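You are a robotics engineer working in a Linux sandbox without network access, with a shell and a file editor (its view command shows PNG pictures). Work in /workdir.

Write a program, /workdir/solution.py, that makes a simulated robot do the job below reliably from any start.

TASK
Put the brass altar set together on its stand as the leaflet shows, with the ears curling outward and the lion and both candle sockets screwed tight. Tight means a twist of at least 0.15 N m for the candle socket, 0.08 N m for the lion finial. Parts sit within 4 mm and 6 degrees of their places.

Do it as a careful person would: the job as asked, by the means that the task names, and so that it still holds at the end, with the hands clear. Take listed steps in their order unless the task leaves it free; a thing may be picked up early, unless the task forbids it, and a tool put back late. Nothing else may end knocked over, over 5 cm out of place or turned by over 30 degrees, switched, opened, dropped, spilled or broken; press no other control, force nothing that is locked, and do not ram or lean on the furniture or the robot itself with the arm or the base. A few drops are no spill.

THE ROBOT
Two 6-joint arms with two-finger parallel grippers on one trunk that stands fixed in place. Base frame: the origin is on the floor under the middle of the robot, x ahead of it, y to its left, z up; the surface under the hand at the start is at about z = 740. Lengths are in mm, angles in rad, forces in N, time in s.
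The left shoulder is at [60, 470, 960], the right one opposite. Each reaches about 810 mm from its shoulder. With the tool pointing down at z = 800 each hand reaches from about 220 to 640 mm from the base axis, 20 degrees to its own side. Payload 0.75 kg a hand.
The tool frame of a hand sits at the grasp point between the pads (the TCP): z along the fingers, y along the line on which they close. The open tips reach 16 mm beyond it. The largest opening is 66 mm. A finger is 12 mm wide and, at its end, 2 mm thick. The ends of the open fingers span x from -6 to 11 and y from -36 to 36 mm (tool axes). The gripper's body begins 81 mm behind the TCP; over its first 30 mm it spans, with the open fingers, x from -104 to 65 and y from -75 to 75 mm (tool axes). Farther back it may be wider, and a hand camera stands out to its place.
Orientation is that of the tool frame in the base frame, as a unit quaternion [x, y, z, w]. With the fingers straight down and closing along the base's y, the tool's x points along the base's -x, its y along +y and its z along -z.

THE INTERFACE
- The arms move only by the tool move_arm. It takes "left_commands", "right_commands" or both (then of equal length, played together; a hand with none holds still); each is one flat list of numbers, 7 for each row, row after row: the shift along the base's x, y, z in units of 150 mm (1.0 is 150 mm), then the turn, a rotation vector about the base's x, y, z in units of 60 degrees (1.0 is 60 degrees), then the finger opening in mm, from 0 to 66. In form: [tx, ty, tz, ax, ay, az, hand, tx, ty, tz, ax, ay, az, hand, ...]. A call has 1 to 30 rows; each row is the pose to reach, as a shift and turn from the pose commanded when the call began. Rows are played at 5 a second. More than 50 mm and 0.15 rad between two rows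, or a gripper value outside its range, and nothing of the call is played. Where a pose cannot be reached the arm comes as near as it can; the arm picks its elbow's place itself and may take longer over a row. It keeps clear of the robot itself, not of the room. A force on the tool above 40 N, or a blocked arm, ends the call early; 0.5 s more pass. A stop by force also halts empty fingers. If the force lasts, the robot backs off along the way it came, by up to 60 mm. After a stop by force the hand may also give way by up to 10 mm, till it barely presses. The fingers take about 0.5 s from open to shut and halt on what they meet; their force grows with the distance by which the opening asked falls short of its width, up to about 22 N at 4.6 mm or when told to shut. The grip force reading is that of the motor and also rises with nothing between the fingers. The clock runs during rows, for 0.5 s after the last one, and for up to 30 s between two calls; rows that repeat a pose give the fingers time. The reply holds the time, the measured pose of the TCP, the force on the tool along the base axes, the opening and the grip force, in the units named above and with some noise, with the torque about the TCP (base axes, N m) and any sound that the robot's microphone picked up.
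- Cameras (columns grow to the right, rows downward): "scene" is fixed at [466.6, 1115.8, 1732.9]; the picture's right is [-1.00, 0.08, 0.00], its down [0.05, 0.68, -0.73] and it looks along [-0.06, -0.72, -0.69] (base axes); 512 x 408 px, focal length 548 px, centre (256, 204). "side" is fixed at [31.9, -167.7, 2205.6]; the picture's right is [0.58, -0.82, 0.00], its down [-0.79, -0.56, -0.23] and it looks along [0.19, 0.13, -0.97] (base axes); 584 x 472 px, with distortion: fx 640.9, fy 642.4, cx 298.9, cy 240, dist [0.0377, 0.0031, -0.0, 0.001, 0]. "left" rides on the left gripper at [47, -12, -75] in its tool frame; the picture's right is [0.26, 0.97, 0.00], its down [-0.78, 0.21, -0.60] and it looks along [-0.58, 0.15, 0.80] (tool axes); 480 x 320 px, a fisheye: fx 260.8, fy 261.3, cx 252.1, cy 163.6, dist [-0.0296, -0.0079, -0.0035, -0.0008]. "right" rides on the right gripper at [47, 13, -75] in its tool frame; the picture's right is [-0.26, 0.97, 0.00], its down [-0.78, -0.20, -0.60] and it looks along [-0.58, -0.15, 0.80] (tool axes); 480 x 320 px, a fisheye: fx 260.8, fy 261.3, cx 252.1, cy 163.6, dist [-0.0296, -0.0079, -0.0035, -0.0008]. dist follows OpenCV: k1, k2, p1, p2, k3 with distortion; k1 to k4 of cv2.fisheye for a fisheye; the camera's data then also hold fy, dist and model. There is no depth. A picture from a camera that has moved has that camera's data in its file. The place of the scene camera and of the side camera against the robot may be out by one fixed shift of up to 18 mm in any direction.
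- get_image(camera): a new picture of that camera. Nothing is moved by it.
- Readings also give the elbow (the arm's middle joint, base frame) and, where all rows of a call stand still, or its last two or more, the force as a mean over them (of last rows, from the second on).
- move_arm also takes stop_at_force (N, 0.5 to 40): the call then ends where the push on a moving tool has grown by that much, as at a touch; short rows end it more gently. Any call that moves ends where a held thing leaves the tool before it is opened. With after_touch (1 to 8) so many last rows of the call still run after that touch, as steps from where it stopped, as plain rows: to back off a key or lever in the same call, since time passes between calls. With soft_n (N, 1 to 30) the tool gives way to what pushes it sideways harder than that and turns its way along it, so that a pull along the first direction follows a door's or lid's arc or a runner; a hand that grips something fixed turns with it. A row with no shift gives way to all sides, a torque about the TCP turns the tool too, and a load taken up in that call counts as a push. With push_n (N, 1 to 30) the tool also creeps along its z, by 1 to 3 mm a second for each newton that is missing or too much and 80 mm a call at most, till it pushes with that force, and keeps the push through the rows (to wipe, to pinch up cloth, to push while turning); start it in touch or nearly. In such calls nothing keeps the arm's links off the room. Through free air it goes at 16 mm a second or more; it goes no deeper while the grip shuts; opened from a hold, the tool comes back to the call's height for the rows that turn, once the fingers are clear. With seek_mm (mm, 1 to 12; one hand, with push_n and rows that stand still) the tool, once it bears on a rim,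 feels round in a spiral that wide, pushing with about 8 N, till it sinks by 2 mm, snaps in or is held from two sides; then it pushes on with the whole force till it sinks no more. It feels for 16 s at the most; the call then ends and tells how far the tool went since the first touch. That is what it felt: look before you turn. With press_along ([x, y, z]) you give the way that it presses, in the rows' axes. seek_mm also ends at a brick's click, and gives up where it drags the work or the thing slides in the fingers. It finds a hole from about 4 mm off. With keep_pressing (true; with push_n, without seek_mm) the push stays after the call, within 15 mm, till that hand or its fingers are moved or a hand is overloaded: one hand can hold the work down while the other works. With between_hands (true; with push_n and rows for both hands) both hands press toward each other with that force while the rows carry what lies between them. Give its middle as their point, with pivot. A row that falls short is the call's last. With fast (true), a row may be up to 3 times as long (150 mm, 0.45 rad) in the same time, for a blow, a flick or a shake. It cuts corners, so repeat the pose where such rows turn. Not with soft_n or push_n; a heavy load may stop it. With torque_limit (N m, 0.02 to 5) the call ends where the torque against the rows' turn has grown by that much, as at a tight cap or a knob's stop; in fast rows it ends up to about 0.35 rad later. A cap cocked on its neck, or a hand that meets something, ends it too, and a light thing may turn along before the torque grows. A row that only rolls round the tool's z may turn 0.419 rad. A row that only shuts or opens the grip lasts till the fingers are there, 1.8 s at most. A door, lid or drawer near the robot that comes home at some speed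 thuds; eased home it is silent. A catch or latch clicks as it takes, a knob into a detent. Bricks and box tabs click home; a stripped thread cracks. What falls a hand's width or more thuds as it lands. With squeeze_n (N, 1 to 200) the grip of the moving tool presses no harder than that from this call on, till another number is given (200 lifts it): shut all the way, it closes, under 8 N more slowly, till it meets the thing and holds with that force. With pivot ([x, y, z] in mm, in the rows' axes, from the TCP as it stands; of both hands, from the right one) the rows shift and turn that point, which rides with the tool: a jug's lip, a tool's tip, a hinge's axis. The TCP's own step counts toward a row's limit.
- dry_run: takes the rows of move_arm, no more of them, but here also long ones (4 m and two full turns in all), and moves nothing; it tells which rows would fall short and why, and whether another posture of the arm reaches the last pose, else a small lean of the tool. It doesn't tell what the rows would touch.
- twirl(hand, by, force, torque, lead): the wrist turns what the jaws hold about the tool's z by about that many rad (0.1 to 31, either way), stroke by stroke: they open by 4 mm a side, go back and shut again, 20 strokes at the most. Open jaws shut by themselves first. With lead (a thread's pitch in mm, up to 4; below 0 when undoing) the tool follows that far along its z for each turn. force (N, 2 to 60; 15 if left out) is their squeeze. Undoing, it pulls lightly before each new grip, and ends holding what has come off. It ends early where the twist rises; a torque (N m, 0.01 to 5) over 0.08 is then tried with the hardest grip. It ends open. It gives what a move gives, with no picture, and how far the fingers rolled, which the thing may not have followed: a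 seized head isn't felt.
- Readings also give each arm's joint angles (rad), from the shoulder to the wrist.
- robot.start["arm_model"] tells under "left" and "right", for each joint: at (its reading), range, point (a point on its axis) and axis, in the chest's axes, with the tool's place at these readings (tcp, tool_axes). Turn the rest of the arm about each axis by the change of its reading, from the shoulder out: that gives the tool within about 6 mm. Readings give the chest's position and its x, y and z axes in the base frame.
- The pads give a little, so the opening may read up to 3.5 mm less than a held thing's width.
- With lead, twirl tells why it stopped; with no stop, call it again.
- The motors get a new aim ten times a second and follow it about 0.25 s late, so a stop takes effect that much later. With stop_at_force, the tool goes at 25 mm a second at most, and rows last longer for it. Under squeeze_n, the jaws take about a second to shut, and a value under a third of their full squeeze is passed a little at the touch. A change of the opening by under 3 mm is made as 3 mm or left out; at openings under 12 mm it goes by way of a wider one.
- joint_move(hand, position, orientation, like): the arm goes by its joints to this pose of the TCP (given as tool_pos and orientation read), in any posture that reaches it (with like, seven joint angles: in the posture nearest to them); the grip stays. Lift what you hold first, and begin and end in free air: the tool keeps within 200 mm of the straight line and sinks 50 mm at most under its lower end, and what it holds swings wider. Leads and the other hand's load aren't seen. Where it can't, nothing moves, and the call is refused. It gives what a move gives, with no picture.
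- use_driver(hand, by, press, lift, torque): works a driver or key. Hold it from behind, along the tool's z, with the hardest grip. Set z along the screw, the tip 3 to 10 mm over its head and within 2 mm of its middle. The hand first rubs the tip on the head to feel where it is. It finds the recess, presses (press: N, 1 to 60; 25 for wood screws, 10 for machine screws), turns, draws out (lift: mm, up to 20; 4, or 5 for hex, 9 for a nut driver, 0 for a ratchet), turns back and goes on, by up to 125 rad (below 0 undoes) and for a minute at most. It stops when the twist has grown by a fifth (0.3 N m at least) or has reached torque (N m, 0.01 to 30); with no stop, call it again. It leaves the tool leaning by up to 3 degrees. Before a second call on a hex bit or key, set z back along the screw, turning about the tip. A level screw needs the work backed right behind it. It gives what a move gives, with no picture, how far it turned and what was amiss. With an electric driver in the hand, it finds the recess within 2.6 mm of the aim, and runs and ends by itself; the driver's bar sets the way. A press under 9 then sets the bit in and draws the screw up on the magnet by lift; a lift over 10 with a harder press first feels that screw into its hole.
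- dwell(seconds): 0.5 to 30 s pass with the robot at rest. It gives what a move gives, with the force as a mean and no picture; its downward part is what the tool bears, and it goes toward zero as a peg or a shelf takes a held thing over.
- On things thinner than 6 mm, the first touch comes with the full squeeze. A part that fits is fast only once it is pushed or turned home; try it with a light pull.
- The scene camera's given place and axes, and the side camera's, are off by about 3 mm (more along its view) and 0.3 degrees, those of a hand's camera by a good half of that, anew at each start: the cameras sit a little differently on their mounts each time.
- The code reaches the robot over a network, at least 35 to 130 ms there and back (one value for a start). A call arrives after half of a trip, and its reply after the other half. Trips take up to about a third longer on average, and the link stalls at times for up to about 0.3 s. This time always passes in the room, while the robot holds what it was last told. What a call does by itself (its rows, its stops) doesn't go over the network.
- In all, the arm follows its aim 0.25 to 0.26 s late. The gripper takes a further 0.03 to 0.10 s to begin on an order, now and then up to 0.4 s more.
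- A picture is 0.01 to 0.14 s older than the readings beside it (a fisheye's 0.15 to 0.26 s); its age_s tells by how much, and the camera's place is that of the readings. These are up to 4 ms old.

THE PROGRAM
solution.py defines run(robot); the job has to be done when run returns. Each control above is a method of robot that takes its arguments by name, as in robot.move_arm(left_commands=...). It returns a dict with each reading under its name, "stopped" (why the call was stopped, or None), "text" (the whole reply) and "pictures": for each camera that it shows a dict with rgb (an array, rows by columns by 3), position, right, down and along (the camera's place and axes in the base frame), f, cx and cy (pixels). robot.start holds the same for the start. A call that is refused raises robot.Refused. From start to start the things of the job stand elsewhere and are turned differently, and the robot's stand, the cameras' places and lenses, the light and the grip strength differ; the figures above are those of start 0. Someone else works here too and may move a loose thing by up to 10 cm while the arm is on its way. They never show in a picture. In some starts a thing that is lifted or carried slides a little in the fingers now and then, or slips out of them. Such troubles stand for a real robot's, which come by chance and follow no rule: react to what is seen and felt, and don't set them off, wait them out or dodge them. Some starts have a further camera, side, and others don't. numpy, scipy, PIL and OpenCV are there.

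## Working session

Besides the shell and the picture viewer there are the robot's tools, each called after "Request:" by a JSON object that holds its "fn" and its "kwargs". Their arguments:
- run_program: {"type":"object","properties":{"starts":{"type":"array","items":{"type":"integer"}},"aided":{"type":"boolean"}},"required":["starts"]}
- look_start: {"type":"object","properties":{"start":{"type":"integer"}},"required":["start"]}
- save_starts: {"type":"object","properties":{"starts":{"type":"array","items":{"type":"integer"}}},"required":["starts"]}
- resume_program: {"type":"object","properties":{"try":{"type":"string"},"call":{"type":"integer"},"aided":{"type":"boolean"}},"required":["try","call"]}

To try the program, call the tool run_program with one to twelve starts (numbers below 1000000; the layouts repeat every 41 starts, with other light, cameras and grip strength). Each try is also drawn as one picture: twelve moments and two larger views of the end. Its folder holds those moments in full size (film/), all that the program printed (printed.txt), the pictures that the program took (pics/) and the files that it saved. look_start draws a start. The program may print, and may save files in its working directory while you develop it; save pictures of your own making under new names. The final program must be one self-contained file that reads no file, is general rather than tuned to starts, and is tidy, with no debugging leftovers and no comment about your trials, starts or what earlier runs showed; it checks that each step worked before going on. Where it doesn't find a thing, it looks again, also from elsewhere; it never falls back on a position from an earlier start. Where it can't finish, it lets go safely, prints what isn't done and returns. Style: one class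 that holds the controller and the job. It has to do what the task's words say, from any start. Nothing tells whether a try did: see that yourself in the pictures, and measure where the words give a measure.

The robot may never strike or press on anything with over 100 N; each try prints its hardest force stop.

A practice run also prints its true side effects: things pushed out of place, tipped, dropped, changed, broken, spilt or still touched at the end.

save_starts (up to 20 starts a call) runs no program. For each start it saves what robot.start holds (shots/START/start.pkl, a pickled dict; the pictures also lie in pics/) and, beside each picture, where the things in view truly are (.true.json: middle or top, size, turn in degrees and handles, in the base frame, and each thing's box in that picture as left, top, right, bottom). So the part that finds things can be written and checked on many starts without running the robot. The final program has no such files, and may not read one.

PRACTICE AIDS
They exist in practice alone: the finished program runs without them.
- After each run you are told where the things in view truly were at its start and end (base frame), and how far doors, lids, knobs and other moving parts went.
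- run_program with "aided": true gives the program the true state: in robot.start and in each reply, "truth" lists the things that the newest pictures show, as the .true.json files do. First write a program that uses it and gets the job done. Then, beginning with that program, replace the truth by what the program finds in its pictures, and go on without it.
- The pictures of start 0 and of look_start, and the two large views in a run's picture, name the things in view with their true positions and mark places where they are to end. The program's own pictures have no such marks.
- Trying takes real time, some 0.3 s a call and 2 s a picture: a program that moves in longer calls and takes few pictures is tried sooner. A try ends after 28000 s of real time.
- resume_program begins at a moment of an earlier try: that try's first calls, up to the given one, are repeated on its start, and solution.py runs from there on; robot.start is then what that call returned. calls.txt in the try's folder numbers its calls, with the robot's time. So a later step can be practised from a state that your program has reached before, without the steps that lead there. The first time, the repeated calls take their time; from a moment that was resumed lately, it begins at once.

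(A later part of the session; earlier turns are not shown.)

```bash
cd /workdir; cat src/c_arm.py src/d_parts.py
```

```text
from a_geom import *


# ---------------------------------------------------------------- the arms

SHOULDER = {"left": at(60, 470, 960), "right": at(60, -470, 960)}
SENSE = {"left": np.array([-1, 1, 1, -1, 1, -1]), "right": np.ones(6)}  # makes both arms' joints turn alike
JOINTS = [0, 1, 3, 4, 5, 6]  # the readings that belong to a joint
LINKS = np.array([(0, 0, 0), (0, 0, 0), (59.55, 0, 300), (0, 0, 200), (0, 0, 100), (0, 0, 199.7)])
AXES = [2, 1, 1, 2, 1, 2]
LOWER = np.array([-3.054, -1.815, 0.2, -3.054, -1.832, -3.054])
UPPER = np.array([3.054, 1.221, 3.106, 3.054, 2.199, 3.054])
ROOMY = np.array([(-160, -90, 34, -160, 12, -165), (160, 66, 160, 160, 116, 165)]) * DEG  # for the ways between
MARGINS = np.array([[(5, 5, 12, 5, 5, 5), (20, 20, 36, 25, 20, 25)],  # the least and the easy way to each range's ends
                    [(5, 0.8, 20, 5, 3, 5), (20, 7, 35, 25, 15, 25)]]) * DEG
MASSES = [(1, 0.79, (21, 0, 227)), (2, 0.32, (0, 0, 106)), (3, 0.41, (0, 0, 51)), (4, 0.12, (-11, 0, 47)),
          (5, 0.59, (-23, 0, -91))]  # link, kg, centre
SAG = np.array([0, 0.165, 0.17, 0.55, 0.39, 0.1]) * DEG  # how far a joint gives for each N m
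LIFTING, LOWERING, DRAGGING = 11.8, 13.6, 15.0  # N m of weight with which the shoulder's motor can do each
DOWN = pose(turn=(0, np.pi, 0))

# Balls (x, y, z, radius) round the gripper, a finger with its pad at y = 0, and the links.
GRIPPER_BALLS = np.array(
    [(x, y, -97, 21) for x in (-14, 10) for y in range(-56, 57, 28)]
    + [(x, y, z, 19) for x in (-88, -64, -42) for y in (-9, 9) for z in (-98, -120)]
    + [(x, y, z, 14) for x, z in ((34, -85), (52, -83)) for y in (-14, 14)]
    + [(0, 0, z, 40) for z in (-135, -165, -200)], float)
FINGER_BALLS = np.array(
    [(x, 1.2, 14.5, 1.7) for x in (0, 4, 8)] + [(x, 3, 7, 3.2) for x in (-2, 8)] + [(x, 5, -2, 4.5) for x in (-4, 9)]
    + [(x, 8.5, -14, 6.5) for x in (-6, 9)] + [(x, 13, -30, 9) for x in (-9, 10)]
    + [(x, 16, -49, 12) for x in (-11, 4, 19)] + [(x, 18, -68, 12) for x in (-5, 7)], float)
LINK_BALLS = [(1, np.array([(0, 0, 150, 45), (0, 0, 220, 45), (20, 0, 290, 50)], float)),
              (2, np.array([(0, 0, z, 36) for z in range(0, 300, 40)], float))]

# Joint angles of the right arm; the left arm's are their mirror image.
SURVEY = np.array([(-30, 10, 100, 40, 115, -15), (-5, -5, 110, 20, 85, -10), (-5, 20, 70, 5, 115, -65),
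                   (10, 25, 65, 0, 100, -65), (5, -25, 125, -10, 70, -60), (50, -35, 130, -40, 75, -55),
                   (60, 25, 70, 5, 85, 45), (45, 20, 80, 30, 70, 55), (45, -10, 115, 15, 70, 35)]) * DEG
REST = np.array([-10, -48, 118, 0, 100, 0]) * DEG
MIRROR = {"left": np.array([-1, 1, 1, -1, 1, -1]), "right": np.ones(6)}


def frames(base, q):
    """The six links' poses for joint angles (or rows of them); the last is the tool's."""
    out, T = [], base
    for offset, axis, angle in zip(LINKS, AXES, np.moveaxis(np.asarray(q, float), -1, 0)):
        step = np.zeros(angle.shape + (4, 4))
        i, j = (axis + 1) % 3, (axis + 2) % 3
        step[..., i, i] = step[..., j, j] = np.cos(angle)
        step[..., j, i], step[..., i, j] = np.sin(angle), -np.sin(angle)
        step[..., axis, axis], step[..., :3, 3], step[..., 3, 3] = 1, offset, 1
        T = T @ step
        out.append(T)
    return out


def joints_for(T, flip):
    """Joint angles for tool poses in the shoulder's frame, with the wrist bent one way (1) or the other (-1)."""
    wrist = T[..., :3, 3] - LINKS[5, 2] * T[..., :3, 2]
    upper, fore, crook = length(LINKS[2]), LINKS[3, 2] + LINKS[4, 2], np.arctan2(LINKS[2, 0], LINKS[2, 2])
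    cosine = (length(wrist) ** 2 - upper ** 2 - fore ** 2) / (2 * upper * fore)
    bend = np.arccos(np.clip(cosine, -1, 1))
    waist = np.arctan2(wrist[..., 1], wrist[..., 0])
    shoulder = (np.arctan2(length(wrist[..., :2]), wrist[..., 2]) - crook
                - np.arctan2(fore * np.sin(bend), upper + fore * np.cos(bend)))
    slope = shoulder + bend + crook
    x = np.stack([np.cos(waist) * np.cos(slope), np.sin(waist) * np.cos(slope), -np.sin(slope)], -1)
    y = np.stack([-np.sin(waist), np.cos(waist), 0 * waist], -1)
    M = np.stack([x, y, cross(x, y)], -2) @ T[..., :3, :3]
    return np.stack([waist, shoulder, bend + crook, np.arctan2(flip * M[..., 1, 2], flip * M[..., 0, 2]),
                     flip * np.arccos(np.clip(M[..., 2, 2], -1, 1)),
                     np.arctan2(flip * M[..., 2, 1], -flip * M[..., 2, 0])], -1)


def wrist_lead(q):
    """How far the wrist is in front of the shoulder's upright axis."""
    return 300 * (np.sin(q[..., 1]) + np.sin(q[..., 1] + q[..., 2])) + LINKS[2, 0] * np.cos(q[..., 1])


def joint_twists(links):
    """The twist in the base frame that each joint gives, as columns."""
    axes = np.array([T[:3, axis] for T, axis in zip(links, AXES)])
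    return np.c_[axes, cross(np.array([T[:3, 3] for T in links]), axes)].T


def weight_torques(q, load):
    """The torques (N m) of the arm's weight and of a load (kg) at the tool."""
    links = frames(np.eye(4), q)
    torques = np.zeros(np.shape(q))
    for link, kg, centre in MASSES + [(5, load, (0, 0, 0))]:
        spot = links[link][..., :3, :3] @ centre + links[link][..., :3, 3]
        for j in range(link + 1):
            moment = cross(spot - links[j][..., :3, 3], -9.81e-3 * kg * UP)
            torques[..., j] += (moment * links[j][..., :3, AXES[j]]).sum(-1)
    return torques


def friction_band(torques):
    """How far each joint trails its aim when it slides."""
    return (np.array([0.25, 0.18, 0.28, 0.16, 0.14, 0.26]) + [0, 0.08, 0.06, 0, 0.05, 0] * abs(torques)) * DEG


def finger_balls(gap):
    one = FINGER_BALLS + [0, gap / 2, 0, 0]
    return np.r_[one, one * [1, -1, 1, 1]]


def solid(a, b, z0, z1, corner=0.0, x=0.0, y=0.0):
    """An upright box with rounded corners: its pose, half sizes and corner radius."""
    return at(x, y, (z0 + z1) / 2), np.array([a, b, (z1 - z0) / 2]), corner


def drum(r, z0, z1, x=0.0, y=0.0):
    return solid(r, r, z0, z1, r, x, y)


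def placed(solids, T):
    return [(T @ place, half, corner) for place, half, corner in solids]


ROBOT_SOLIDS = [solid(200, 604, 798, 834, x=-16), solid(110, 150, 834, 1600, x=-130),
                drum(62, 834, 1010, 60, 470), drum(62, 834, 1010, 60, -470)]


def clearance(T, balls, solids, cap=40.0):
    """For each pose, the least distance (up to cap) between balls that ride on it and the solids."""
    shape, T = T.shape[:-2], T.reshape(-1, 4, 4)
    least = np.full(len(T), cap)
    middle = (balls[:, :3].min(0) + balls[:, :3].max(0)) / 2
    radius = (length(balls[:, :3] - middle) + balls[:, 3]).max()
    centres = T[:, :3, :3] @ middle + T[:, :3, 3]
    for place, half, corner in solids:
        back = inverse(place)
        near = np.flatnonzero(length(np.maximum(abs(carry(back, centres)) - half, 0)) < radius + least)
        if len(near):
            x, y, z = np.moveaxis(abs((back @ T[near])[:, :3] @ np.c_[balls[:, :3], np.ones(len(balls))].T), 1, 0)
            x, y, z = x - (half[0] - corner), y - (half[1] - corner), z - half[2]
            flat = np.hypot(np.maximum(x, 0), np.maximum(y, 0)) + np.minimum(np.maximum(x, y), 0) - corner
            far = np.hypot(np.maximum(flat, 0), np.maximum(z, 0)) + np.minimum(np.maximum(flat, z), 0)
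            least[near] = np.minimum(least[near], (far - balls[:, 3]).min(1))
    return least.reshape(shape)
from c_arm import *


# ---------------------------------------------------------------- the parts

def bored(profile, bore=4.6, n=36):
    top = profile[-1][1]
    return turned([(bore, 0)] + profile + [(bore, top), (bore - 0.8, top - 1)], n=n)


def grips(point, width, pitches, yaws=(0,), bite=6.0, cost=0.0):
    """Tool poses in a part's frame that pinch it level at a point, which lies bite beyond the TCP."""
    return [Rec(T=at(*point, yaw * DEG) @ pose(turn=(0, -pitch * DEG, 0)) @ DOWN @ at(-2.5, 0, -bite),
                point=np.array(point, float), width=width, slack=6.0, cost=cost + 0.5 * (pitch * DEG) ** 2)
            for pitch in pitches for yaw in yaws]


def opening_for(width):
    return min(width + 16, 66)


def lying(shape, dip=0.0, roll=0.0):
    """A part's pose on its side over the origin, with its top dipping so many degrees."""
    T = pose(turn=(0, (90 + dip) * DEG, 0)) @ at(yaw=roll * DEG)
    points = carry(T, shape.V)
    return pose(-np.r_[points[:, :2].mean(0), points[:, 2].min()]) @ T


def part(pieces, solids, kg=0.0, turns=24, holds=(), sides=(), stands=True, thread=None, drags=()):
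    """A kind of part. It looks the same after each of so many turns; sides are its ways to lie (dip, roll), and
    drags are holds that only serve to slide it along the table."""
    shape = mesh(pieces)
    holds = [hold for hold in holds if clearance(hold.T, GRIPPER_BALLS, solids) > 4]
    spots = np.r_[shape.V, shape.V[shape.Q].mean(1)]
    balls, apart = [], np.full(len(spots), np.inf)
    while len(balls) < 20 or apart.max() > 16 and len(balls) < 70:
        balls.append(np.r_[spots[apart.argmax()], 3.0])
        apart = np.minimum(apart, length(spots - balls[-1][:3]))
    rests = [np.eye(4)] * stands + [lying(shape, *side) for side in sides]
    return Rec(mesh=shape, solids=solids, kg=kg, turns=turns, holds=holds, drags=holds + list(drags), thread=thread,
               balls=np.array(balls), rests=rests, footing=length(carry(rests[0], shape.V)[:, :2]).max(),
               stuff=np.bincount(shape.stuff).argmax())


def threaded(turns, firm, press, height, width, bite, flats=None, purchase=1.0):
    """A part that runs down its thread in so many turns and is tight at a firm twist (N m, with a margin and at the
    least). It is pressed down (N, at first and at most) and turned by a grip at a height, at best with the fingers on
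    flats at these angles. Purchase is the twist that its base takes for each N on it before it turns along."""
    return Rec(turns=turns, firm=firm, press=press, flats=flats, purchase=purchase,
               holds=grips((0, 0, height), width, (0, 8, 15, 25, 35, 45, 55, -8, -15, -25, -35, -45), bite=bite))


STAND_FLOOR, STAND_TOP, STICK_X, ROD_TOP = 24.2, 31.0, 138.2, 163.8
EAR_BAND = [(-4.5, 0, 4.5, 0), (-4.5, 19.3, 4.5, 19.3), (-6.1, 19.9, 7, 19.4), (0, 38.5, 13.8, 35.6),
            (2.3, 45.7, 13.7, 45.7), (1.2, 57.2, 12.4, 56.9), (4.1, 69, 14.8, 65.8), (11.9, 82.4, 16.8, 70),
            (19.5, 84.7, 22.7, 67.7), (28.1, 82.2, 29.4, 72.9)]
FINGER_RINGS = [(-80.3, -14.1, 15.8, 7.9, 29), (-60.7, -16, 20.2, 6.4, 26.1), (-50.3, -23.8, 29.9, 6, 25.6),
                (-35.2, -19.1, 19.3, 4.9, 22.8), (-26.2, -16, 17.3, 4.1, 19.8), (16, -1.1, 8.8, 0, 1.5)]
FINGERS = [mesh([loft([[(x1, s * y1, z), (x0, s * y1, z), (x0, s * y0, z), (x1, s * y0, z)][::s]
                       for z, x0, x1, y0, y1 in FINGER_RINGS], DARK)]) for s in (1, -1)]
ANY_PITCH = (-90, -75, -60, -45, -30, -15, 0, 15, 30, 45, 60, 75, 90)

KINDS = {
    "stand": part(
        [boxy([(1, 1, 11), (190, 58, 11), (190, 58, STAND_TOP), (175, 41, STAND_TOP)], WOOD, capped=False),
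         boxy([(97, 54, STAND_TOP), (43.2, 32.2, STAND_TOP), (43.2, 32.2, STAND_FLOOR), (1, 1, STAND_FLOOR)],
              [WOOD, WOOD, RED], capped=False)]
        + [turned([(52, STAND_TOP), (37.4, STAND_TOP), (37.4, STAND_FLOOR), (1, STAND_FLOOR)], [WOOD, WOOD, RED], 48,
                  at(x), False) for x in (-STICK_X, STICK_X)],
        [solid(190, 58, 0, STAND_TOP)], turns=2),
    "rack": part([boxy([(100, 30, 0), (100, 30, 24)], PINE)], [solid(100, 30, 0, 24)], turns=2),
    "burner": part(
        [boxy([(41.1, 30.2, 0), (41.1, 30.2, 9)]),
         boxy([(29.9, 16.9, 34.8, 11.9), (42.2, 30.8, 36.6, 15.5), (50.6, 33.1, 53.4, 21), (52.8, 36.4, 62.8, 22.5),
               (49.6, 33.7, 73, 21.3), (38.5, 26.1, 87.7, 16.8), (38.6, 26.2, 97.3, 16.2), (40.2, 27.6, 100.9, 17.3),
               (40.6, 28, 102.6, 18.7), (35.9, 25, 102.7, 16.2), (34.8, 24.6, 86.4, 14.6)])]
        + [boxy([(9, 7.8, 54.3), (9, 7.8, 76.9), (5.5, 4.7, 76.9), (5.5, 4.7, 60)], place=at(x)) for x in (-59.2, 59.2)]
        + [turned([(5.2, 9), (5.2, 35)], n=12, place=at(x, y)) for x in (-30, 30) for y in (-20, 20)],
        [solid(41, 30, 0, 40), solid(53, 36.5, 36, 78, 21), solid(41, 28, 78, 103, 16), solid(68, 8, 54, 77)],
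        0.5, 2, grips((0, 0, 95), 56, (-55, -45, -30, -15, 0, 15, 30, 45, 55, 65), bite=6),
        drags=grips((37.5, 0, 95), 5, (-60, -50, -35, -20, 0, 20, 35, 50, 60), (90, 270), 9, 1.0)
        + grips((61, 0, 67), 16, (30, 45, 60, 75), (180,), 11, 1.0)),
    "ear": part(
        [loft([[(x1, 3.8, z1), (x0, 3.8, z0), (x0, -3.8, z0), (x1, -3.8, z1)] for x0, z0, x1, z1 in EAR_BAND], BRASS)],
        [solid(10, 4, 0, 66, x=4), solid(13, 4, 66, 85, x=16)],
        0.06, 1, grips((6.5, 0, 55), 7.5, ANY_PITCH, (0, 180), 8) + grips((10, 0, 69), 7.5, ANY_PITCH, (0, 180), 8, 0.7)
        + grips((4, 0, 29), 7.5, (-135, -110, -90, -70, 70, 90, 110, 135), (0, 180), 8, 0.3)
        + grips((7, 0, 52), 11.5, (-120, -105, -90, -75, -60, 60, 75, 90, 105, 120), (90, 270), 14, 1.5),
        [(0, 90), (0, -90)], stands=False),
    "lid": part(
        [boxy([(35, 23, 0, 14.8), (35, 23.5, 5.9, 13), (39.6, 27.2, 6, 17.3), (40.6, 28.1, 15.8, 18.6),
               (35.4, 23.9, 20.3, 14.4), (27.4, 19.2, 28.4, 12), (13.2, 11.9, 33.9, 6.7)]),
         turned([(2.1, 30), (2.1, 42.6)], STEEL, 12)],
        [solid(41, 28, 0, 19, 16), solid(29, 20, 19, 33, 12), drum(3, 33, 43)],
        0.12, 2, grips((0, 0, 13.5), 56, (-45, -30, -15, 0, 15, 30, 45, 55), bite=12)
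        + grips((0, 0, 40), 4, (-45, -30, 0, 30, 45, 60), range(0, 180, 20), 14, 2.0)),
    "lion": part(
        [turned([(3.5, 4), (3.8, 0), (13.8, 0), (13.8, 9.5)]), blob((-3.5, 0, 18.7), (12.1, 9, 7.8), 1.6),
         blob((3.4, 0, 25.5), (8.7, 8.6, 9.1)), blob((4.2, 0, 37.5), (9.5, 9.6, 11.5), -2.4),
         blob((12.5, 0, 36.9), (5.7, 5, 4.1)), blob((-12.5, 0, 28.6), (3.8, 3.7, 10.6))]
        + [blob((5.2, y, 48.1), (2.3, 2.3, 2.3)) for y in (-7.8, 7.8)]
        + [loft([circle(2.5, 9.5, 12) + (10.9, y, 0), circle(2.5, 27, 12) + (7.9, y, 0)], BRASS) for y in (-6.1, 6.1)],
        [drum(14, 0, 10), solid(17, 10, 10, 50, 9, x=1)],
        0.08, 1, grips((0, 0, 6), 27.6, (-135, -110, -90, -75, -60, -50, -40, -32, 32, 40, 50, 60, 75, 90, 110, 135),
                       (60, 75, 90, 105, 120, 240, 255, 270, 285, 300), 10)
        + grips((0, 0, 5.5), 26, (-45, -30, -15, 0, 15, 30, 45, 60), (-22.5, 22.5, 157.5, 202.5), 12.5),
        [(7.5, 90), (7.5, -90)],
        thread=threaded(6.25, (0.21, 0.15), (11, 14), 5.5, 27, 12.5, np.array([-22.5, 22.5]) * DEG)),
    "foot": part(
        [turned([(35, 0), (36, 8.5), (32, 8.7), (32.5, 12.1), (27.2, 15.4), (19, 21.6), (12.6, 29.4), (12.2, 35.7),
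                 (13.2, 37.6), (14.3, 40), (13.4, 41.8)], n=48), turned([(2.8, 38), (2.8, ROD_TOP)], STEEL, 16)],
        [drum(36, 0, 14), drum(22, 14, 24), drum(14.5, 24, 42), drum(3, 42, 164)],
        0.3, 24, grips((0, 0, 100), 6, ANY_PITCH, bite=8) + grips((0, 0, 37), 27, ANY_PITCH, bite=10)
        + grips((0, 0, 125), 6, (-75, -68, -60, 60, 68, 75), bite=11, cost=0.5), [(11.4, 0)]),
    "baluster": part(
        [bored([(13.4, 0), (14.7, 1.9), (17.5, 6.3), (19.8, 12.2), (20.5, 17.1), (19.2, 23.9), (16.8, 29.1),
                (12.6, 36.5), (11.9, 42.1), (12.5, 46)])],
        [drum(20.5, 0, 30), drum(14, 30, 46)],
        0.15, 24, grips((0, 0, 20), 41, ANY_PITCH, bite=8) + grips((0, 0, 41), 25, ANY_PITCH, bite=10), [(10, 0)]),
    "catcher": part(
        [bored([(11.9, 0), (19.6, 3), (31.1, 8.2), (42.4, 12.2), (42.7, 13.3), (30, 9.1), (18, 6), (10.2, 6.6),
                (10.4, 22.6), (12, 25.1), (12.6, 26)], n=48)],
        [drum(20, 0, 7), drum(43, 7, 13.5), drum(12.6, 13, 26)],
        0.12, 24, grips((0, 0, 20), 23, (-45, -30, -15, 0, 15, 30, 45, 55), bite=10)),
    "sleeve": part(
        [bored([(12.4, 0), (12.5, 3.6), (9.2, 7.8), (9.8, 16.5), (11.9, 19.7), (9.1, 25.1), (10.3, 32.6),
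                (11.8, 36.3), (12.5, 40)])],
        [drum(12.5, 0, 40)], 0.06, 24, grips((0, 0, 24), 23, ANY_PITCH, bite=8), [(0, 0)]),
    "socket": part(
        [turned([(12.4, 0), (13.4, 11.8), (12.3, 13.5), (13.1, 29.6), (15.2, 31.6), (15.6, 32), (10.3, 32),
                 (10.3, 15)])],
        [drum(13.5, 0, 29), drum(15.6, 29, 32)], 0.06, 24, grips((0, 0, 19), 27, ANY_PITCH, bite=9), [(-4, 0)],
        thread=threaded(4.1, (0.25, 0.17), (10, 25), 20, 28, 11, purchase=0.0125)),
    "candle": part(
        [turned([(7.8, 0), (7.8, 65.6), (3.1, 71.9)], RED, 24)],
        [drum(8, 0, 76)], 0.015, 24,
        grips((0, 0, 52), 16, ANY_PITCH, bite=8)
        + grips((0, 0, 31), 16, (-105, -90, -75, -60, 60, 75, 90, 105), bite=8), [(0, 0)]),
}
RACK_SLOTS = [("candle", -80), ("ear", -32.3), ("ear", 23.6), ("candle", 80)]
RACKED = ("ear", "candle")
RACK_FLOOR = 5.0


def spot_at(T):
    """A place on the table, as a seat."""
    return Rec(base=None, T=T, rise=0.0, play=2.0, rest=0.0, snug=False)


def seats_on(stand):
    """The parts' places in the leaflet's order. A part enters its seat from rise above it, has some play there, and
    stays at rest above it until it is screwed down. A snug one has to be pressed home."""
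    def seat(kind, base, T, rise, play, rest=0.0, snug=False):
        seats.append(Rec(kind=kind, base=base, T=T, rise=rise, play=play, rest=rest, snug=snug, thing=None,
                         turn=np.eye(4), turned=0.0, done=False))
        return seats[-1]

    seats, ground = [], Rec(thing=stand, base=None, done=True)
    burner = seat("burner", ground, at(z=STAND_FLOOR), 6.8, 1.5)
    for yaw in (0, np.pi):
        seat("ear", burner, at(yaw=yaw) @ at(59.2, 0, 58.8), 18.2, 0.8)
    seat("lion", seat("lid", burner, at(z=96.4), 6.2, 1.0), at(z=34.6, yaw=5 * DEG), 8.0, 0.6, 6.2)
    feet = [seat("foot", ground, at(x, 0, STAND_FLOOR), 6.8, 1.0) for x in (-STICK_X, STICK_X)]
    for kind, z in (("baluster", 41.8), ("catcher", 87.8), ("sleeve", 113.8)):
        for foot in feet:
            seat(kind, foot, at(z=z), ROD_TOP - z, 0.8)
    for socket in [seat("socket", foot, at(z=153.8), ROD_TOP - 153.8, 0.6, 3.8) for foot in feet]:
        seat("candle", socket, at(z=15), 17, 1.2, snug=True)
    return seats
```

```bash
cd /workdir; sed -n 1,290p src/e_job.py
```

```text
from b_see import *
from d_parts import *

# ---------------------------------------------------------------- the controller and the job

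ARM_DOUBT = np.r_[np.array([1.2, 0.6, 0.7, 3.2, 2.5, 3.0]) * DEG, spread((0.4, 0.5, 0.05), (7, 3.5, 1.2)),
                  spread(0.25, (1.5, 1.5, 2.8))]  # joints' zeros, the shoulder's mount, the camera's mount
ROUNDING = 0.032 * DEG  # of the joints' readings
COUNTS = {"stand": 1, "rack": 1, "burner": 1, "ear": 2, "lid": 1, "lion": 1, "foot": 2, "baluster": 2, "catcher": 2,
          "sleeve": 2, "socket": 2, "candle": 2}
RELAY_COST = 2.5
TRIES = 18  # steps and setbacks for one part
HEAVY = 0.2  # kg
PADS = at(2.5, 0, 10)
SLIDE = spread((2, 15, 3), (7, 0.7, 7))  # how far a thing may shift between the pads
CELL = 4.0
GRID = np.stack(np.meshgrid(np.arange(100, 1000, CELL), np.arange(-700, 850, CELL), indexing="ij"), -1)


class AltarJob:
    """Holds what is known of the arms and the parts, moves the arms and does the job."""

    def __init__(self, robot):
        self.robot = robot
        self.rng = np.random.default_rng(1)
        self.arms = [Rec(hand=hand, span=np.arange(24) + 24 * i, error=np.zeros(24), held=None, hold=None,
                         read=np.zeros(6), opening=66.0, press=0.0, way_out=[], misses=0, trim=np.zeros(12),
                         trim_cov=np.diag(np.full(18, 0.07 * DEG) ** 2))
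                     for i, hand in enumerate(HANDS)]
        kinds = [kind for kind, count in COUNTS.items() for _ in range(count)]
        self.things = [Rec(kind=kind, form=KINDS[kind], span=np.arange(6) + 48 + 6 * i, T=np.eye(4), holder=None,
                           lost=True, seat=None, fit=None, proof=0.0, missed=0) for i, kind in enumerate(kinds)]
        self.cov = np.diag(np.r_[ARM_DOUBT, np.zeros(6), ARM_DOUBT, np.zeros(6), np.ones(6 * len(kinds))] ** 2)
        self.stand, self.rack = self.things[:2]
        self.seats = seats_on(self.stand)
        self.room, self.bare, self.ghosts, self.shunned = None, None, [], []
        self.note(robot.start)
        for arm in self.arms:
            arm.mount = inverse(self.tool(arm)) @ read_camera(robot.start["pictures"][arm.hand]).given
            self.forget_aim(arm)

    def all_of(self, kind):
        return [thing for thing in self.things if thing.kind == kind]

    # ------------------------------------------------------------ readings and motion

    def note(self, reply):
        """Keeps the readings of a reply. The tool's place refines the rounded joint angles."""
        for arm in self.arms:
            q = np.array(reply[arm.hand + "_joint angles"])[JOINTS] * SENSE[arm.hand]
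            if abs(q - arm.read).max() > 0.04 * DEG:
                links = frames(SHOULDER[arm.hand], q)
                J = (adjoint(pose(-links[-1][:3, 3])) @ joint_twists(links))[3:]
                miss = np.array(reply[arm.hand + "_tool_pos"]) - links[-1][:3, 3]
                arm.read, arm.q = q, q + J.T @ np.linalg.solve(J @ J.T + 1e5 * np.eye(3), miss)
                self.new_stance(arm)
            arm.gap, arm.squeeze = reply[arm.hand + "_finger_gap"], reply[arm.hand + "_grip_force"]
            arm.force = np.array(reply.get(arm.hand + "_mean force", reply[arm.hand + "_ft_force"]))
            arm.torque = np.array(reply[arm.hand + "_torque"])
        return reply

    def new_stance(self, arm):
        """Forgets what pictures have told of the rounding of an arm's readings."""
        span = arm.span[18:]
        arm.error[18:], self.cov[span], self.cov[:, span] = 0, 0, 0
        self.cov[span, span] = ROUNDING ** 2

    def links(self, arm, q=None, error=None):
        """Where the links truly are at these readings."""
        error = arm.error if error is None else error
        return frames(SHOULDER[arm.hand] @ nudge(error[6:12]), (arm.q if q is None else q) + error[:6] + error[18:])

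    def tool(self, arm, q=None):
        return self.links(arm, q)[-1]

    def joints(self, arm, T):
        """The readings at which the tool truly has these poses."""
        return joints_for(inverse(SHOULDER[arm.hand] @ nudge(arm.error[6:12])) @ T, 1) - arm.error[:6]

    def where(self, thing):
        return thing.T if thing.holder is None else self.tool(thing.holder) @ thing.T

    def give(self, arm, q):
        """How far the joints sag at these angles, and how far they trail their aim when they slide."""
        torques = weight_torques(q, (arm.held.form.kg if arm.held else 0.0) - arm.press / 9.81)
        return SAG * torques + arm.trim[:6], np.maximum(friction_band(torques) + arm.trim[6:], 0.03 * DEG)

    def aimed(self, arm):
        """The joint angles that the motors aim at."""
        options = [joints_for(inverse(SHOULDER[arm.hand]) @ arm.aim, flip) for flip in (1, -1)]
        q = min(options, key=lambda option: abs(option - arm.q).sum())
        swing = q[3] - arm.q[3] if abs(arm.q[4]) < 8 * DEG else 0.0
        return q + np.array([0, 0, 0, -1, 0, 1]) * swing

    def send(self, arm, aims, opening=None, **options):
        """Plays tool poses, as the robot reckons them, row by row. Returns why it stopped, if it did."""
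        arm.opening = arm.opening if opening is None else float(np.clip(opening, 0, 66))
        for first in range(0, len(aims), 30):
            chunk = aims[first:first + 30]
            rows = np.c_[(chunk[:, :3, 3] - arm.aim[:3, 3]) / 150,
                         twist_of(chunk @ inverse(arm.aim))[:, :3] / (60 * DEG), np.full(len(chunk), arm.opening)]
            reply = self.note(self.robot.move_arm(**{arm.hand + "_commands": rows.ravel().tolist()}, **options))
            arm.aim = chunk[-1]
            if reply["stopped"] or "out of reach" in reply["text"]:
                self.forget_aim(arm)
                self.say("stopped:", (reply["stopped"] or reply["text"].split("out of reach")[1])[:90])  # dev
                if arm.held and "left the tool" in reply["text"]:
                    self.note(self.robot.dwell(seconds=1.0))
                self.check_grip(arm)
                return reply["stopped"] or "out of reach"
        self.check_grip(arm)
        return None

    def check_grip(self, arm):
        thing = arm.held
        if thing and arm.gap < 0.3 * arm.hold.width:
            thing.T, thing.holder, thing.lost, arm.held = self.where(thing), None, True, None
            raise RuntimeError(f"the {thing.kind} slipped out of the fingers")

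    def forget_aim(self, arm):
        """After a call that moved the aim by itself, takes it to be where the arm would rest as it stands."""
        arm.press = 0.0
        arm.aim = frames(SHOULDER[arm.hand], arm.q - self.give(arm, arm.q)[0])[-1]
        arm.trim_cov[12:, 12:] += np.diag(spread(1.0, 5.0) ** 2)

    def play(self, arm, path, opening=None, learn=True, rest=2, **options):
        """Takes the joints through rows of angles, aiming past them by their sag and friction."""
        path = np.r_[arm.q[None], path]
        sag, band = self.give(arm, path)
        sides = [np.clip((self.aimed(arm) - arm.q + sag[0]) / band[0], -1, 1)]
        for step in np.diff(path, axis=0):
            sides.append(np.clip(sides[-1] + step / (0.07 * DEG), -1, 1))
        aims = frames(SHOULDER[arm.hand], (path - sag + np.array(sides) * band)[1:])[-1]
        starts = np.r_[arm.aim[None], aims[:-1]]
        steps = twist_of(inverse(starts) @ aims)
        counts = 1 + np.maximum(length(steps[:, :3]) / 0.145, length(steps[:, 3:]) / 48).astype(int)
        rows = [between(start, aim, np.arange(1, n + 1) / n) for start, aim, n in zip(starts, aims, counts)]
        stopped = self.send(arm, np.concatenate(rows + [aims[[-1] * rest]]), opening, **options)
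        arm.trim_cov[:6, :6] += np.diag(np.minimum(0.002 * abs(path[-1] - path[0]) + 0.005 * DEG, 0.07 * DEG) ** 2)
        if learn and not stopped and abs(arm.q - path[-1]).max() < 5 * DEG:
            sliding = (abs(sides[-1]) > 0.99) & (abs(path[-1] - path[max(0, len(path) - 4)]) > 0.25 * DEG)
            self.learn(arm, arm.q - path[-1], sides[-1], np.where(sliding, 0.04 * DEG, 0.6 * band[-1]))
        return stopped

    def learn(self, arm, miss, sides, loose):
        """Corrects the joints' sag and friction, and the aim that the robot holds, by how far a move missed."""
        links = frames(SHOULDER[arm.hand], arm.q)
        J = adjoint(pose(-links[-1][:3, 3])) @ joint_twists(links)
        J[:3] = links[-1][:3, :3].T @ J[:3]
        spill = np.linalg.pinv(J)
        H = np.c_[np.eye(6), -np.diag(sides), spill]
        noise = spill * spread(0.13, 0.45) ** 2 @ spill.T + np.diag(loose ** 2)
        gain = arm.trim_cov @ H.T @ np.linalg.inv(H @ arm.trim_cov @ H.T + noise)
        change = gain @ miss
        arm.trim, arm.aim = arm.trim + change[:12], pose(change[15:]) @ arm.aim @ pose(turn=change[12:15])
        arm.trim_cov -= gain @ H @ arm.trim_cov

    def paced(self, arm, way, speed):
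        """Rows along a dense way of joint angles, at a speed in mm a row, eased at both ends."""
        poses = self.tool(arm, way)
        moves = twist_of(inverse(poses[:-1]) @ poses[1:])
        effort = np.max([length(moves[:, 3:]), 310 * length(moves[:, :3]), 200 * abs(np.diff(way, axis=0)).max(1)], 0)
        marks = np.r_[0, np.cumsum(effort + 1e-6)]
        count = 1
        while True:
            pace = np.minimum(np.minimum(0.4 * np.arange(1, count + 1), 0.2 * np.arange(count, 0, -1) ** 1.5), 1)
            if pace.sum() * speed >= marks[-1]:
                spots = np.cumsum(pace) / pace.sum() * marks[-1]
                return np.stack([np.interp(spots, marks, column) for column in way.T], -1)
            count += 1

    def line(self, arm, *goals, speed=20.0, **options):
        """Takes the tool straight from each true pose to the next."""
        poses = [between(*ends, np.linspace(0, 1, 25)) for ends in zip((self.tool(arm), *goals), goals)]
        way = np.unwrap(self.joints(arm, np.concatenate(poses)), axis=0)
        return self.play(arm, self.paced(arm, np.clip(way, LOWER, UPPER), speed), **options)

    def swing(self, arm, stops, speed=36.0, **options):
        """Takes the joints straight from each set of angles to the next."""
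        stops = np.array([arm.q, *stops])
        marks = np.linspace(0, len(stops) - 1, 60 * len(stops))
        way = np.stack([np.interp(marks, np.arange(len(stops)), column) for column in stops.T], -1)
        stopped = self.play(arm, self.paced(arm, way, speed), **options)
        if not stopped and abs(arm.q - stops[-1]).max() > 25 * DEG:
            self.say("REPOSE", arm.q / DEG, stops / DEG)  # dev
            self.repose(arm, stops[-1])
        return stopped

    def repose(self, arm, q):
        """Goes to these joint angles where rows have left the wrist in another posture."""
        T, like = frames(SHOULDER[arm.hand], q)[-1], np.zeros(7)
        like[JOINTS] = q * SENSE[arm.hand]
        try:
            self.note(self.robot.joint_move(hand=arm.hand, position=T[:3, 3].tolist(), like=like.tolist(),
                                            orientation=Rotation.from_matrix(T[:3, :3]).as_quat().tolist()))
        except self.robot.Refused:
            return
        arm.aim = T
        self.play(arm, q[None], learn=False, rest=2)

    def fingers(self, arm, opening, rows=3, **options):
        return self.send(arm, arm.aim[None].repeat(rows, 0), opening, **options)

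    # ------------------------------------------------------------ the filter

    def picture(self, arm):
        cam = read_camera(self.robot.get_image(camera=arm.hand)["pictures"][arm.hand])
        links = frames(SHOULDER[arm.hand], arm.q)
        J = adjoint(inverse(links[-1])) @ joint_twists(links) / spread(0.03, 0.1)[:, None]
        miss = twist_of(inverse(links[-1]) @ cam.given @ inverse(arm.mount)) / spread(0.03, 0.1)
        arm.q = arm.q + np.linalg.solve(J.T @ J + np.eye(6) / (0.05 * DEG) ** 2, J.T @ miss)
        cam.arm, cam.stances = arm, [Rec(arm=a, q=a.q, gap=a.gap, read=a.read) for a in (arm, self.other(arm))]
        return self.pose_camera(cam)

    def pose_camera(self, cam, without=None):
        """Gives a picture its camera's true pose, and the bodies that may hide something in it."""
        tools = [self.tool(stance.arm, stance.q) for stance in cam.stances]
        cam.T = tools[0] @ cam.arm.mount @ nudge(cam.arm.error[12:18])
        back = inverse(cam.T)
        cam.bodies = [(finger, back @ tool @ at(y=side * stance.gap / 2))
                      for tool, stance in zip(tools, cam.stances) for finger, side in zip(FINGERS, (1, -1))]
        cam.bodies += [(t.form.mesh, back @ self.where(t)) for t in self.things if not t.lost and t is not without]
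        return cam

    def put(self, thing, T, doubt, holder=None, frame=None):
        """Sets a thing's pose, in the base frame or in a tool's, and the doubt of it in a frame."""
        frame = pose(carry(T, thing.form.mesh.middle * UP)) if frame is None else frame
        A = adjoint(inverse(T) @ frame) * doubt
        self.cov[thing.span], self.cov[:, thing.span] = 0, 0
        self.cov[np.ix_(thing.span, thing.span)] = A @ A.T + 1e-12 * np.eye(6)
        thing.T, thing.holder, thing.lost, thing.missed = T, holder, False, 0

    def loosen(self, things, doubt, frame=None):
        """Allows that some things have moved a little as one, in a frame or about the foot of the first."""
        frame = pose(things[0].T[:3, 3]) if frame is None else frame
        A = np.concatenate([adjoint(inverse(thing.T) @ frame) * doubt for thing in things])
        span = np.concatenate([thing.span for thing in things])
        self.cov[np.ix_(span, span)] += A @ A.T

    def belief(self):
        return self.cov.copy(), [arm.error.copy() for arm in self.arms], [(thing.T, thing.fit) for thing in self.things]

    def believe(self, belief):
        self.cov = belief[0].copy()
        for arm, error in zip(self.arms, belief[1]):
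            arm.error = error.copy()
        for thing, entry in zip(self.things, belief[2]):
            thing.T, thing.fit = entry

    def in_view(self, cam, things, y):
        """The fingers and things in the camera's frame after the change y of the filter's state and of each body's
        own misfit; and how their twists follow y."""
        arm, carriers, entries = cam.arm, {None: (np.eye(4), np.zeros((6, len(y))))}, []
        for stance in cam.stances:
            hand, span = stance.arm.hand, stance.arm.span
            links, moves = self.links(stance.arm, stance.q, stance.arm.error + y[span]), np.zeros((6, len(y)))
            moves[:, span[:6]] = moves[:, span[18:]] = joint_twists(links)
            moves[:, span[6:12]] = adjoint(SHOULDER[hand])
            carriers[hand] = links[-1], moves
            entries += [(finger, hand, at(y=side * stance.gap / 2), None) for finger, side in zip(FINGERS, (1, -1))]
        entries += [(t.form.mesh, t.holder and t.holder.hand, t.T @ nudge(y[t.span]), t.span) for t in things]
        tool, eye_moves = carriers[arm.hand][0], carriers[arm.hand][1].copy()
        eye = tool @ arm.mount @ nudge((arm.error + y[arm.span])[12:18])
        eye_moves[:, arm.span[12:18]] = adjoint(eye)
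        bodies, blocks = [], []
        for index, (shape, hand, T, span) in enumerate(entries):
            T, own = carriers[hand][0] @ T, len(self.cov) + 6 * index + np.arange(6)
            block = adjoint(inverse(T)) @ (carriers[hand][1] - eye_moves)
            block[:, own] = np.eye(6)
            if span is not None:
                block[:, span] = np.eye(6)
            bodies.append((shape, inverse(eye) @ T @ nudge(y[own])))
            blocks.append(block)
        return bodies, np.concatenate(blocks)

    @staticmethod
    def misfit(cam, shape, T, floor):
        """The covariance of the twist by which a body's outline may seem to be off in one picture."""
        sight = shape.middle - inverse(T)[:3, 3]
        pixel = length(sight) / cam.f[0]
        shift = floor + 0.2 * pixel
        A = adjoint(pose(shape.middle)) * np.r_[np.full(3, shift / shape.radius), np.full(3, shift)]
        depth = np.r_[0, 0, 0, sight * 0.25 * pixel / shape.radius]
        return A @ A.T + np.outer(depth, depth)

    def absorb(self, cam, only=None, turn=(0, 0, 0), with_fingers=False):
        """Corrects the arms' errors and the things' poses by the edges in a picture, or by those of some things."""
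        stale = cam.stances[0].read is not cam.arm.read
        if stale:
            self.new_stance(cam.arm)
```

```bash
cd /workdir; sed -n 291,540p src/e_job.py
```

```text
        self.pose_camera(cam)
        things = [thing for thing in self.things if not thing.lost]
        size, count = len(self.cov), len(things) + 4
        self.cov[cam.arm.span[:18], cam.arm.span[:18]] += (0.006 * ARM_DOUBT) ** 2
        prior = block_diag(self.cov, *[self.misfit(cam, *body, 0.08 if index > 3 else 0.8)
                                       for index, body in enumerate(cam.bodies)])
        y = np.zeros(len(prior))
        y[cam.arm.span[12:15]] = turn
        wanted = [k for k, thing in enumerate(things, 4) if only is None or any(thing is other for other in only)]
        for index in wanted:
            things[index - 4].fit = None
        for reach, lenient, shrink in ((12, 0.05, (1, 0.7, 0.5)), (7, 0.15, (0.4, 0.25, 0.15)), (4, 0.3, (0.1, 0, 0))):
            bodies, A = self.in_view(cam, things, y)
            e = visible_edges(cam, bodies, [0, 1] * with_fingers + wanted)
            if e is None:
                return
            find_edges(cam, e, reach, lenient)
            J = np.zeros((len(e.x), count, 6))
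            J[np.arange(len(e.x)), e.body] = np.c_[cross(e.x, e.normal), e.normal] / e.size[:, None]
            J, spread_of = J.reshape(len(e.x), -1), prior @ A.T
            S, start = A @ spread_of, A @ y
            wide = np.minimum(np.sqrt(((J @ S) * J).sum(1)) * 1.5, 6.0)
            fellows = np.bincount(e.body)[e.body]
            worth = np.minimum(1, (60 + 0.1 * fellows) / (fellows + 1))  # the points of one body share their errors
            for share in shrink:
                sigma = np.hypot(share * wide, 0.9)
                offsets, trust = match(e, J @ (A @ y - start), sigma)
                weighted = J.T * worth * trust / sigma ** 2
                solver = np.linalg.inv(np.eye(len(S)) + weighted @ J @ S)
                y = spread_of @ (solver @ (weighted @ (offsets + J @ start)))
        self.cov -= spread_of[:size] @ solver @ weighted @ J @ spread_of[:size].T
        self.cov = (self.cov + self.cov.T) / 2
        for arm in self.arms:
            arm.error = arm.error + y[arm.span]
        for index, thing in enumerate(things, 4):
            thing.T = thing.T @ nudge(y[thing.span])
            mine = some(e, (e.body == index) & e.marked)
            if len(mine.x) >= 12:
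                gain, seen = contrast(cam, mine, bodies[index][1], 1.7 * np.median(mine.size))
                thing.fit = gain / seen if seen >= max(12, len(mine.x) / 2) else None
        if stale:
            self.new_stance(cam.arm)
        self.pose_camera(cam)

    # ------------------------------------------------------------ finding things

    def ground(self, spots):
        """The height of the table, or of the stand on it, at some spots."""
        local = carry(inverse(self.stand.T), np.concatenate([spots, 0 * spots[..., :1]], -1))
        return TABLE_Z + STAND_TOP * ((abs(local[..., :2]) < (190, 58)).all(-1) & (not self.stand.lost))

    def table_map(self, cams, stuffs, height):
        """For each cell at a height over the ground: in how many pictures it shows the stuffs, and is in view."""
        points = np.concatenate([GRID, self.ground(GRID)[..., None] + height], -1)
        like, free = np.zeros((2, len(cams), *GRID.shape[:2]), np.float32)
        for k, cam in enumerate(cams):
            X = carry(inverse(cam.T), points)
            uv = project(cam, X)
            free[k] = open_at(cam, uv) & (length(X) < 2.6 * (cam.T[2, 3] - TABLE_Z))
            like[k] = sum(stuff_at(cam, stuff, uv) for stuff in stuffs) * free[k]
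        likely = like.sum(0) > 0.25 * free.sum(0)
        for k, cam in enumerate(cams):
            asked = likely & (free[k] > 0)
            X = carry(inverse(cam.T), points[asked])
            depth, stuff = first_hit(cam.bodies[2:], unit(X))
            free[k][asked] = (depth > length(X)) & ~np.isin(stuff, stuffs)
        return (like * free).sum(0), free.sum(0)

    def blobs(self, cams, stuffs, height, split):
        """The patches of some stuffs that no known thing accounts for, or their lobes."""
        shown, seen = self.table_map(cams, stuffs, height)
        mask = ndimage.binary_opening(shown > (0.5 if split else 0.62) * seen + 0.1, np.ones((2, 2)))
        labels, count = ndimage.label(mask)
        if split and count:
            depth = ndimage.gaussian_filter(ndimage.distance_transform_edt(mask), 1.0)
            peaks, count = ndimage.label(mask & (depth == ndimage.maximum_filter(depth, 5)))
            labels = peaks[tuple(ndimage.distance_transform_edt(peaks == 0, return_indices=True)[1])] * mask
        found = [GRID[labels == k] for k in range(1, count + 1)]
        return [Rec(cells=cells, middle=cells.mean(0)) for cells in found if len(cells) > 6]

    def best_views(self, cams, point, count):
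        """The pictures that show a point from nearest."""
        def rank(cam):
            X = carry(inverse(cam.T), point + 22 * np.r_[np.eye(3), -np.eye(3)[:2]])
            return length(X).mean() / (open_at(cam, project(cam, X)).mean() ** 3 + 1e-3)

        return [cam for cam in sorted(cams, key=rank)[:count] if rank(cam) < 2500]

    def recognise(self, cams, form, middle, reach=14.0):
        """The best pose of a kind of part at rest near a spot, and its score."""
        tries = []
        for rest in form.rests:
            upright = lean_of(rest) < 0.1
            steps = 1 if upright and form.turns > 2 else 10 // (form.turns if upright else 1)
            for step in range(steps):
                frame = at(*middle, self.ground(middle), step * 36 * DEG)
                wide = spread((0, 0, 22 * (steps > 1)), (reach, reach, 0))
                tries.append(best_pose(cams[:3], form.mesh, frame @ rest, frame, wide, self.rng, 2, 120) + (wide,))
        refined = [best_pose(cams, form.mesh, T, pose(carry(T, form.mesh.middle)), 0.4 * wide, self.rng, 3, 100)
                   for T, _, wide in sorted(tries, key=lambda entry: -entry[1])[:2]]
        return max(refined, key=lambda entry: entry[1])

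    def search(self, cams, split=False):
        """Looks in these pictures for the things that are lost. A tall thing that is seen from one side only
        stands at the near end of its patch."""
        if self.stand.lost:
            self.refind_stand(cams)
        for stuffs, height in (((PINE, RED), 20), ((BRASS,), 7), ((RED,), 6)):
            wanted = [t for t in self.things if t.lost and t.form.stuff == stuffs[0]]
            offers = []
            for blob in self.blobs([self.pose_camera(cam) for cam in cams], stuffs, height, split) if wanted else []:
                blob.views = self.best_views(cams, np.r_[blob.middle, self.ground(blob.middle) + 15], 5)
                for kind in sorted({thing.kind for thing in wanted}) if blob.views else []:
                    size = np.prod(np.ptp(KINDS[kind].mesh.V[:, :2], axis=0)) / CELL ** 2
                    nearest = np.argsort(sum(length(blob.cells - cam.T[:2, 3]) for cam in blob.views))
                    spots = [blob.middle, blob.cells[nearest[:int(0.7 * size)]].mean(0)]
                    if (0.5 if kind == "rack" else 0.15) < len(blob.cells) / size < 6:
                        offers += [(*self.recognise(blob.views, KINDS[kind], spot), kind, blob)
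                                   for spot in spots[:1 + (length(spots[0] - spots[1]) > 12)]]
            for T, score, kind, blob in sorted(offers, key=lambda offer: -offer[1]):
                thing = next((t for t in wanted if t.lost and t.kind == kind), None)
                if thing and score > 0.4 and blob.views and self.confirm(blob.views, thing, T):
                    blob.views = []
            if PINE in stuffs and not self.rack.lost and any(t.lost and t.kind in RACKED for t in self.things):
                self.fill_rack(cams)

    def confirm(self, cams, thing, T):
        """Takes a lost thing to rest at about a pose, if the edges in these pictures bear that out."""
        before = self.belief()
        self.set_down(thing, T, 3.0)
        for cam in cams:
            self.absorb(cam, [thing])
        thing.lost = self.borne_out(cams, thing) < 0.3
        T = thing.T
        self.believe(before)
        if not thing.lost:
            self.set_down(thing, T, 2.0)
        return not thing.lost

    def borne_out(self, cams, thing):
        return np.mean([support(self.pose_camera(cam, thing), thing.form.mesh, self.where(thing)) for cam in cams])

    def set_down(self, thing, T, doubt):
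        """Notes that a thing rests at a pose, to within so many mm sideways."""
        upright = lean_of(T) < 0.1
        yaw = 0.01 if upright and thing.form.turns > 2 else min(2 * doubt / thing.form.mesh.radius / DEG, 8)
        tilt = 0.15 if upright else 4
        self.put(thing, T, spread((tilt, tilt, yaw), (doubt, doubt, 0.15 if upright else 1.0)), frame=pose(T[:3, 3]))

    def fill_rack(self, cams):
        """Finds which way round the rack stands and what stands in its slots."""
        views = self.best_views([self.pose_camera(cam) for cam in cams], carry(self.rack.T, (0, 0, 50)), 5)
        options = []
        for R in (self.rack.T, self.rack.T @ at(yaw=np.pi)):
            found = []
            for kind, x in RACK_SLOTS:
                slot = R @ at(x, 0, RACK_FLOOR)
                if any(not t.lost and length(self.where(t)[:3, 3] - slot[:3, 3]) < 5 for t in self.all_of(kind)):
                    found.append((slot, 1.0, slot, None))
                    continue
                found.append(max((best_pose(views, KINDS[kind].mesh, slot @ at(yaw=yaw), slot, spread(1, (3, 3, 0)),
                                            self.rng, 2, 60) + (slot @ at(yaw=yaw), kind) for yaw in (0, np.pi)),
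                                 key=lambda entry: entry[1]))
            options.append((sum(entry[1] for entry in found), found))
        for _, score, slot, kind in max(options, key=lambda option: option[0])[1]:
            thing = next((t for t in self.all_of(kind) if t.lost), None)
            if thing and score > 0.2:
                self.put(thing, slot, spread((2, 2, 3 if kind == "ear" else 0.01), (2, 2, 0.2)), frame=slot)

    def stand_spot(self, cams):
        """The pose at which the stand covers the most wood and felt, if there is any."""
        shown, seen = self.table_map([self.pose_camera(cam) for cam in cams], (WOOD, RED), STAND_TOP)
        share = (shown / (seen + 1)).astype(np.float32)
        best = (0, None)
        for yaw in np.arange(0, 180, 5) * DEG:
            spots = abs(np.stack(np.mgrid[-50:51, -50:51], -1) * CELL @ at(yaw=yaw)[:2, :2])
            votes = cv2.filter2D(share, -1, (spots < (190, 58)).all(-1).astype(np.float32), borderType=0)
            if votes.max() > best[0]:
                best = (votes.max(), at(*GRID[np.unravel_index(votes.argmax(), votes.shape)], TABLE_Z, yaw))
        return best[1]

    def refind_stand(self, cams):
        """Finds the stand after it has been moved, and with it all that sits on it."""
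        stand, known, T = self.stand, self.stand.T, self.stand_spot(cams)
        if T is not None:
            T = T @ at(yaw=np.pi * (T[:3, 0] @ known[:3, 0] < 0))
            for reach in (spread((0, 0, 7), (30, 30, 0)), spread((0, 0, 1.5), (6, 6, 0))):
                T = best_pose(cams, stand.form.mesh, T, pose(T[:3, 3]), reach, self.rng)[0]
            if self.confirm(cams, stand, T):
                for thing in (thing for thing in self.things if thing.seat):
                    self.set_down(thing, stand.T @ inverse(known) @ thing.T, 2.0)

    def find_stand(self, cams):
        """Finds the stand in pictures whose cameras are not yet known well, and from it the arms' errors."""
        stand, T = self.stand, self.stand_spot(cams)
        if T is None:
            return False
        self.set_down(stand, T, 25.0)
        good = 0
        for cam in sorted(cams, key=lambda cam: -self.share_in_view(cam, stand)):
            if self.share_in_view(cam, stand) > 0.35:
                self.pose_camera(cam, stand)
                doubt = np.sqrt(np.diag(self.cov)[cam.arm.span[3:6]].sum()) / DEG
                T, score = best_pose([cam], stand.form.mesh, stand.T, cam.T, spread(min(3 * doubt + 2, 13), 0),
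                                     self.rng, 5, 900)
                if score > 0.35:
                    self.absorb(cam, None, twist_of(inverse(cam.T) @ stand.T @ inverse(T) @ cam.T)[:3], True)
                    good += (stand.fit or 0) > 0.5
        stand.lost = good < 4
        return not stand.lost

    def share_in_view(self, cam, thing):
        points = carry(inverse(self.pose_camera(cam).T) @ thing.T, thing.form.balls[:, :3])
        return open_at(cam, project(cam, points)).mean()

    def reabsorb(self, cams):
        """Fits everything to these pictures anew, starting from what is known."""
        self.cov[:48], self.cov[:, :48] = 0, 0
        self.cov[:48, :48] = np.diag(np.tile(np.r_[0.4 * ARM_DOUBT, np.full(6, ROUNDING)], 2) ** 2)
        for thing in self.things:
            if not thing.lost:
                self.loosen([thing], spread((0, 0, 1 if thing.form.turns <= 2 else 0), (2, 2, 0)))
        for cam in cams:
            self.absorb(cam, with_fingers=True)

    def map_room(self, cams):
        """Finds where the table is bare, and how far each spot over it is from things that aren't of the job."""
        cells = GRID[::2, ::2]
        levels = (np.arange(42) + 0.5) * 2 * CELL
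        points = np.concatenate([cells, np.full(cells.shape[:2] + (1,), TABLE_Z)], -1)

        def sight(spots):
            shown, seen = np.zeros(spots.shape[:-1]), np.zeros(spots.shape[:-1])
            for cam in cams:
                uv = project(cam, carry(inverse(cam.T), spots))
                free = open_at(cam, uv) & (stuff_at(cam, BRASS, uv) < 0.5)
                shown, seen = shown + free * (stuff_at(cam, TEAL, uv) > 0.7), seen + free
            return shown > np.minimum(0.3 * seen, 1), seen

        bare, seen = sight(points)
        hull = cv2.convexHull(np.argwhere(ndimage.binary_opening(bare, iterations=4))[:, ::-1].astype(np.int32))
        table = cv2.fillConvexPoly(np.zeros(bare.shape, np.uint8), hull, 1) > 0
        apart = clearance(pose(points + 5 * UP), np.zeros((1, 4)), self.solids(), 60.0)
        covered = ndimage.binary_opening(~bare & (seen > 1) & (apart > 10), np.ones((3, 3)))
        taken = ndimage.binary_erosion(table, iterations=3) & covered & (apart > 30)
        taken = ndimage.binary_dilation(ndimage.binary_opening(taken, iterations=2), iterations=4, mask=covered)
        filled = np.zeros(bare.shape + levels.shape, bool)
        filled[taken] = np.cumsum(sight(points[taken][:, None] + levels[:, None] * UP)[0], axis=1) < 2
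        self.room = ndimage.distance_transform_edt(~filled, 2 * CELL).astype(np.float32)
        self.bare = ndimage.distance_transform_edt(table & ~taken, 2 * CELL)
```

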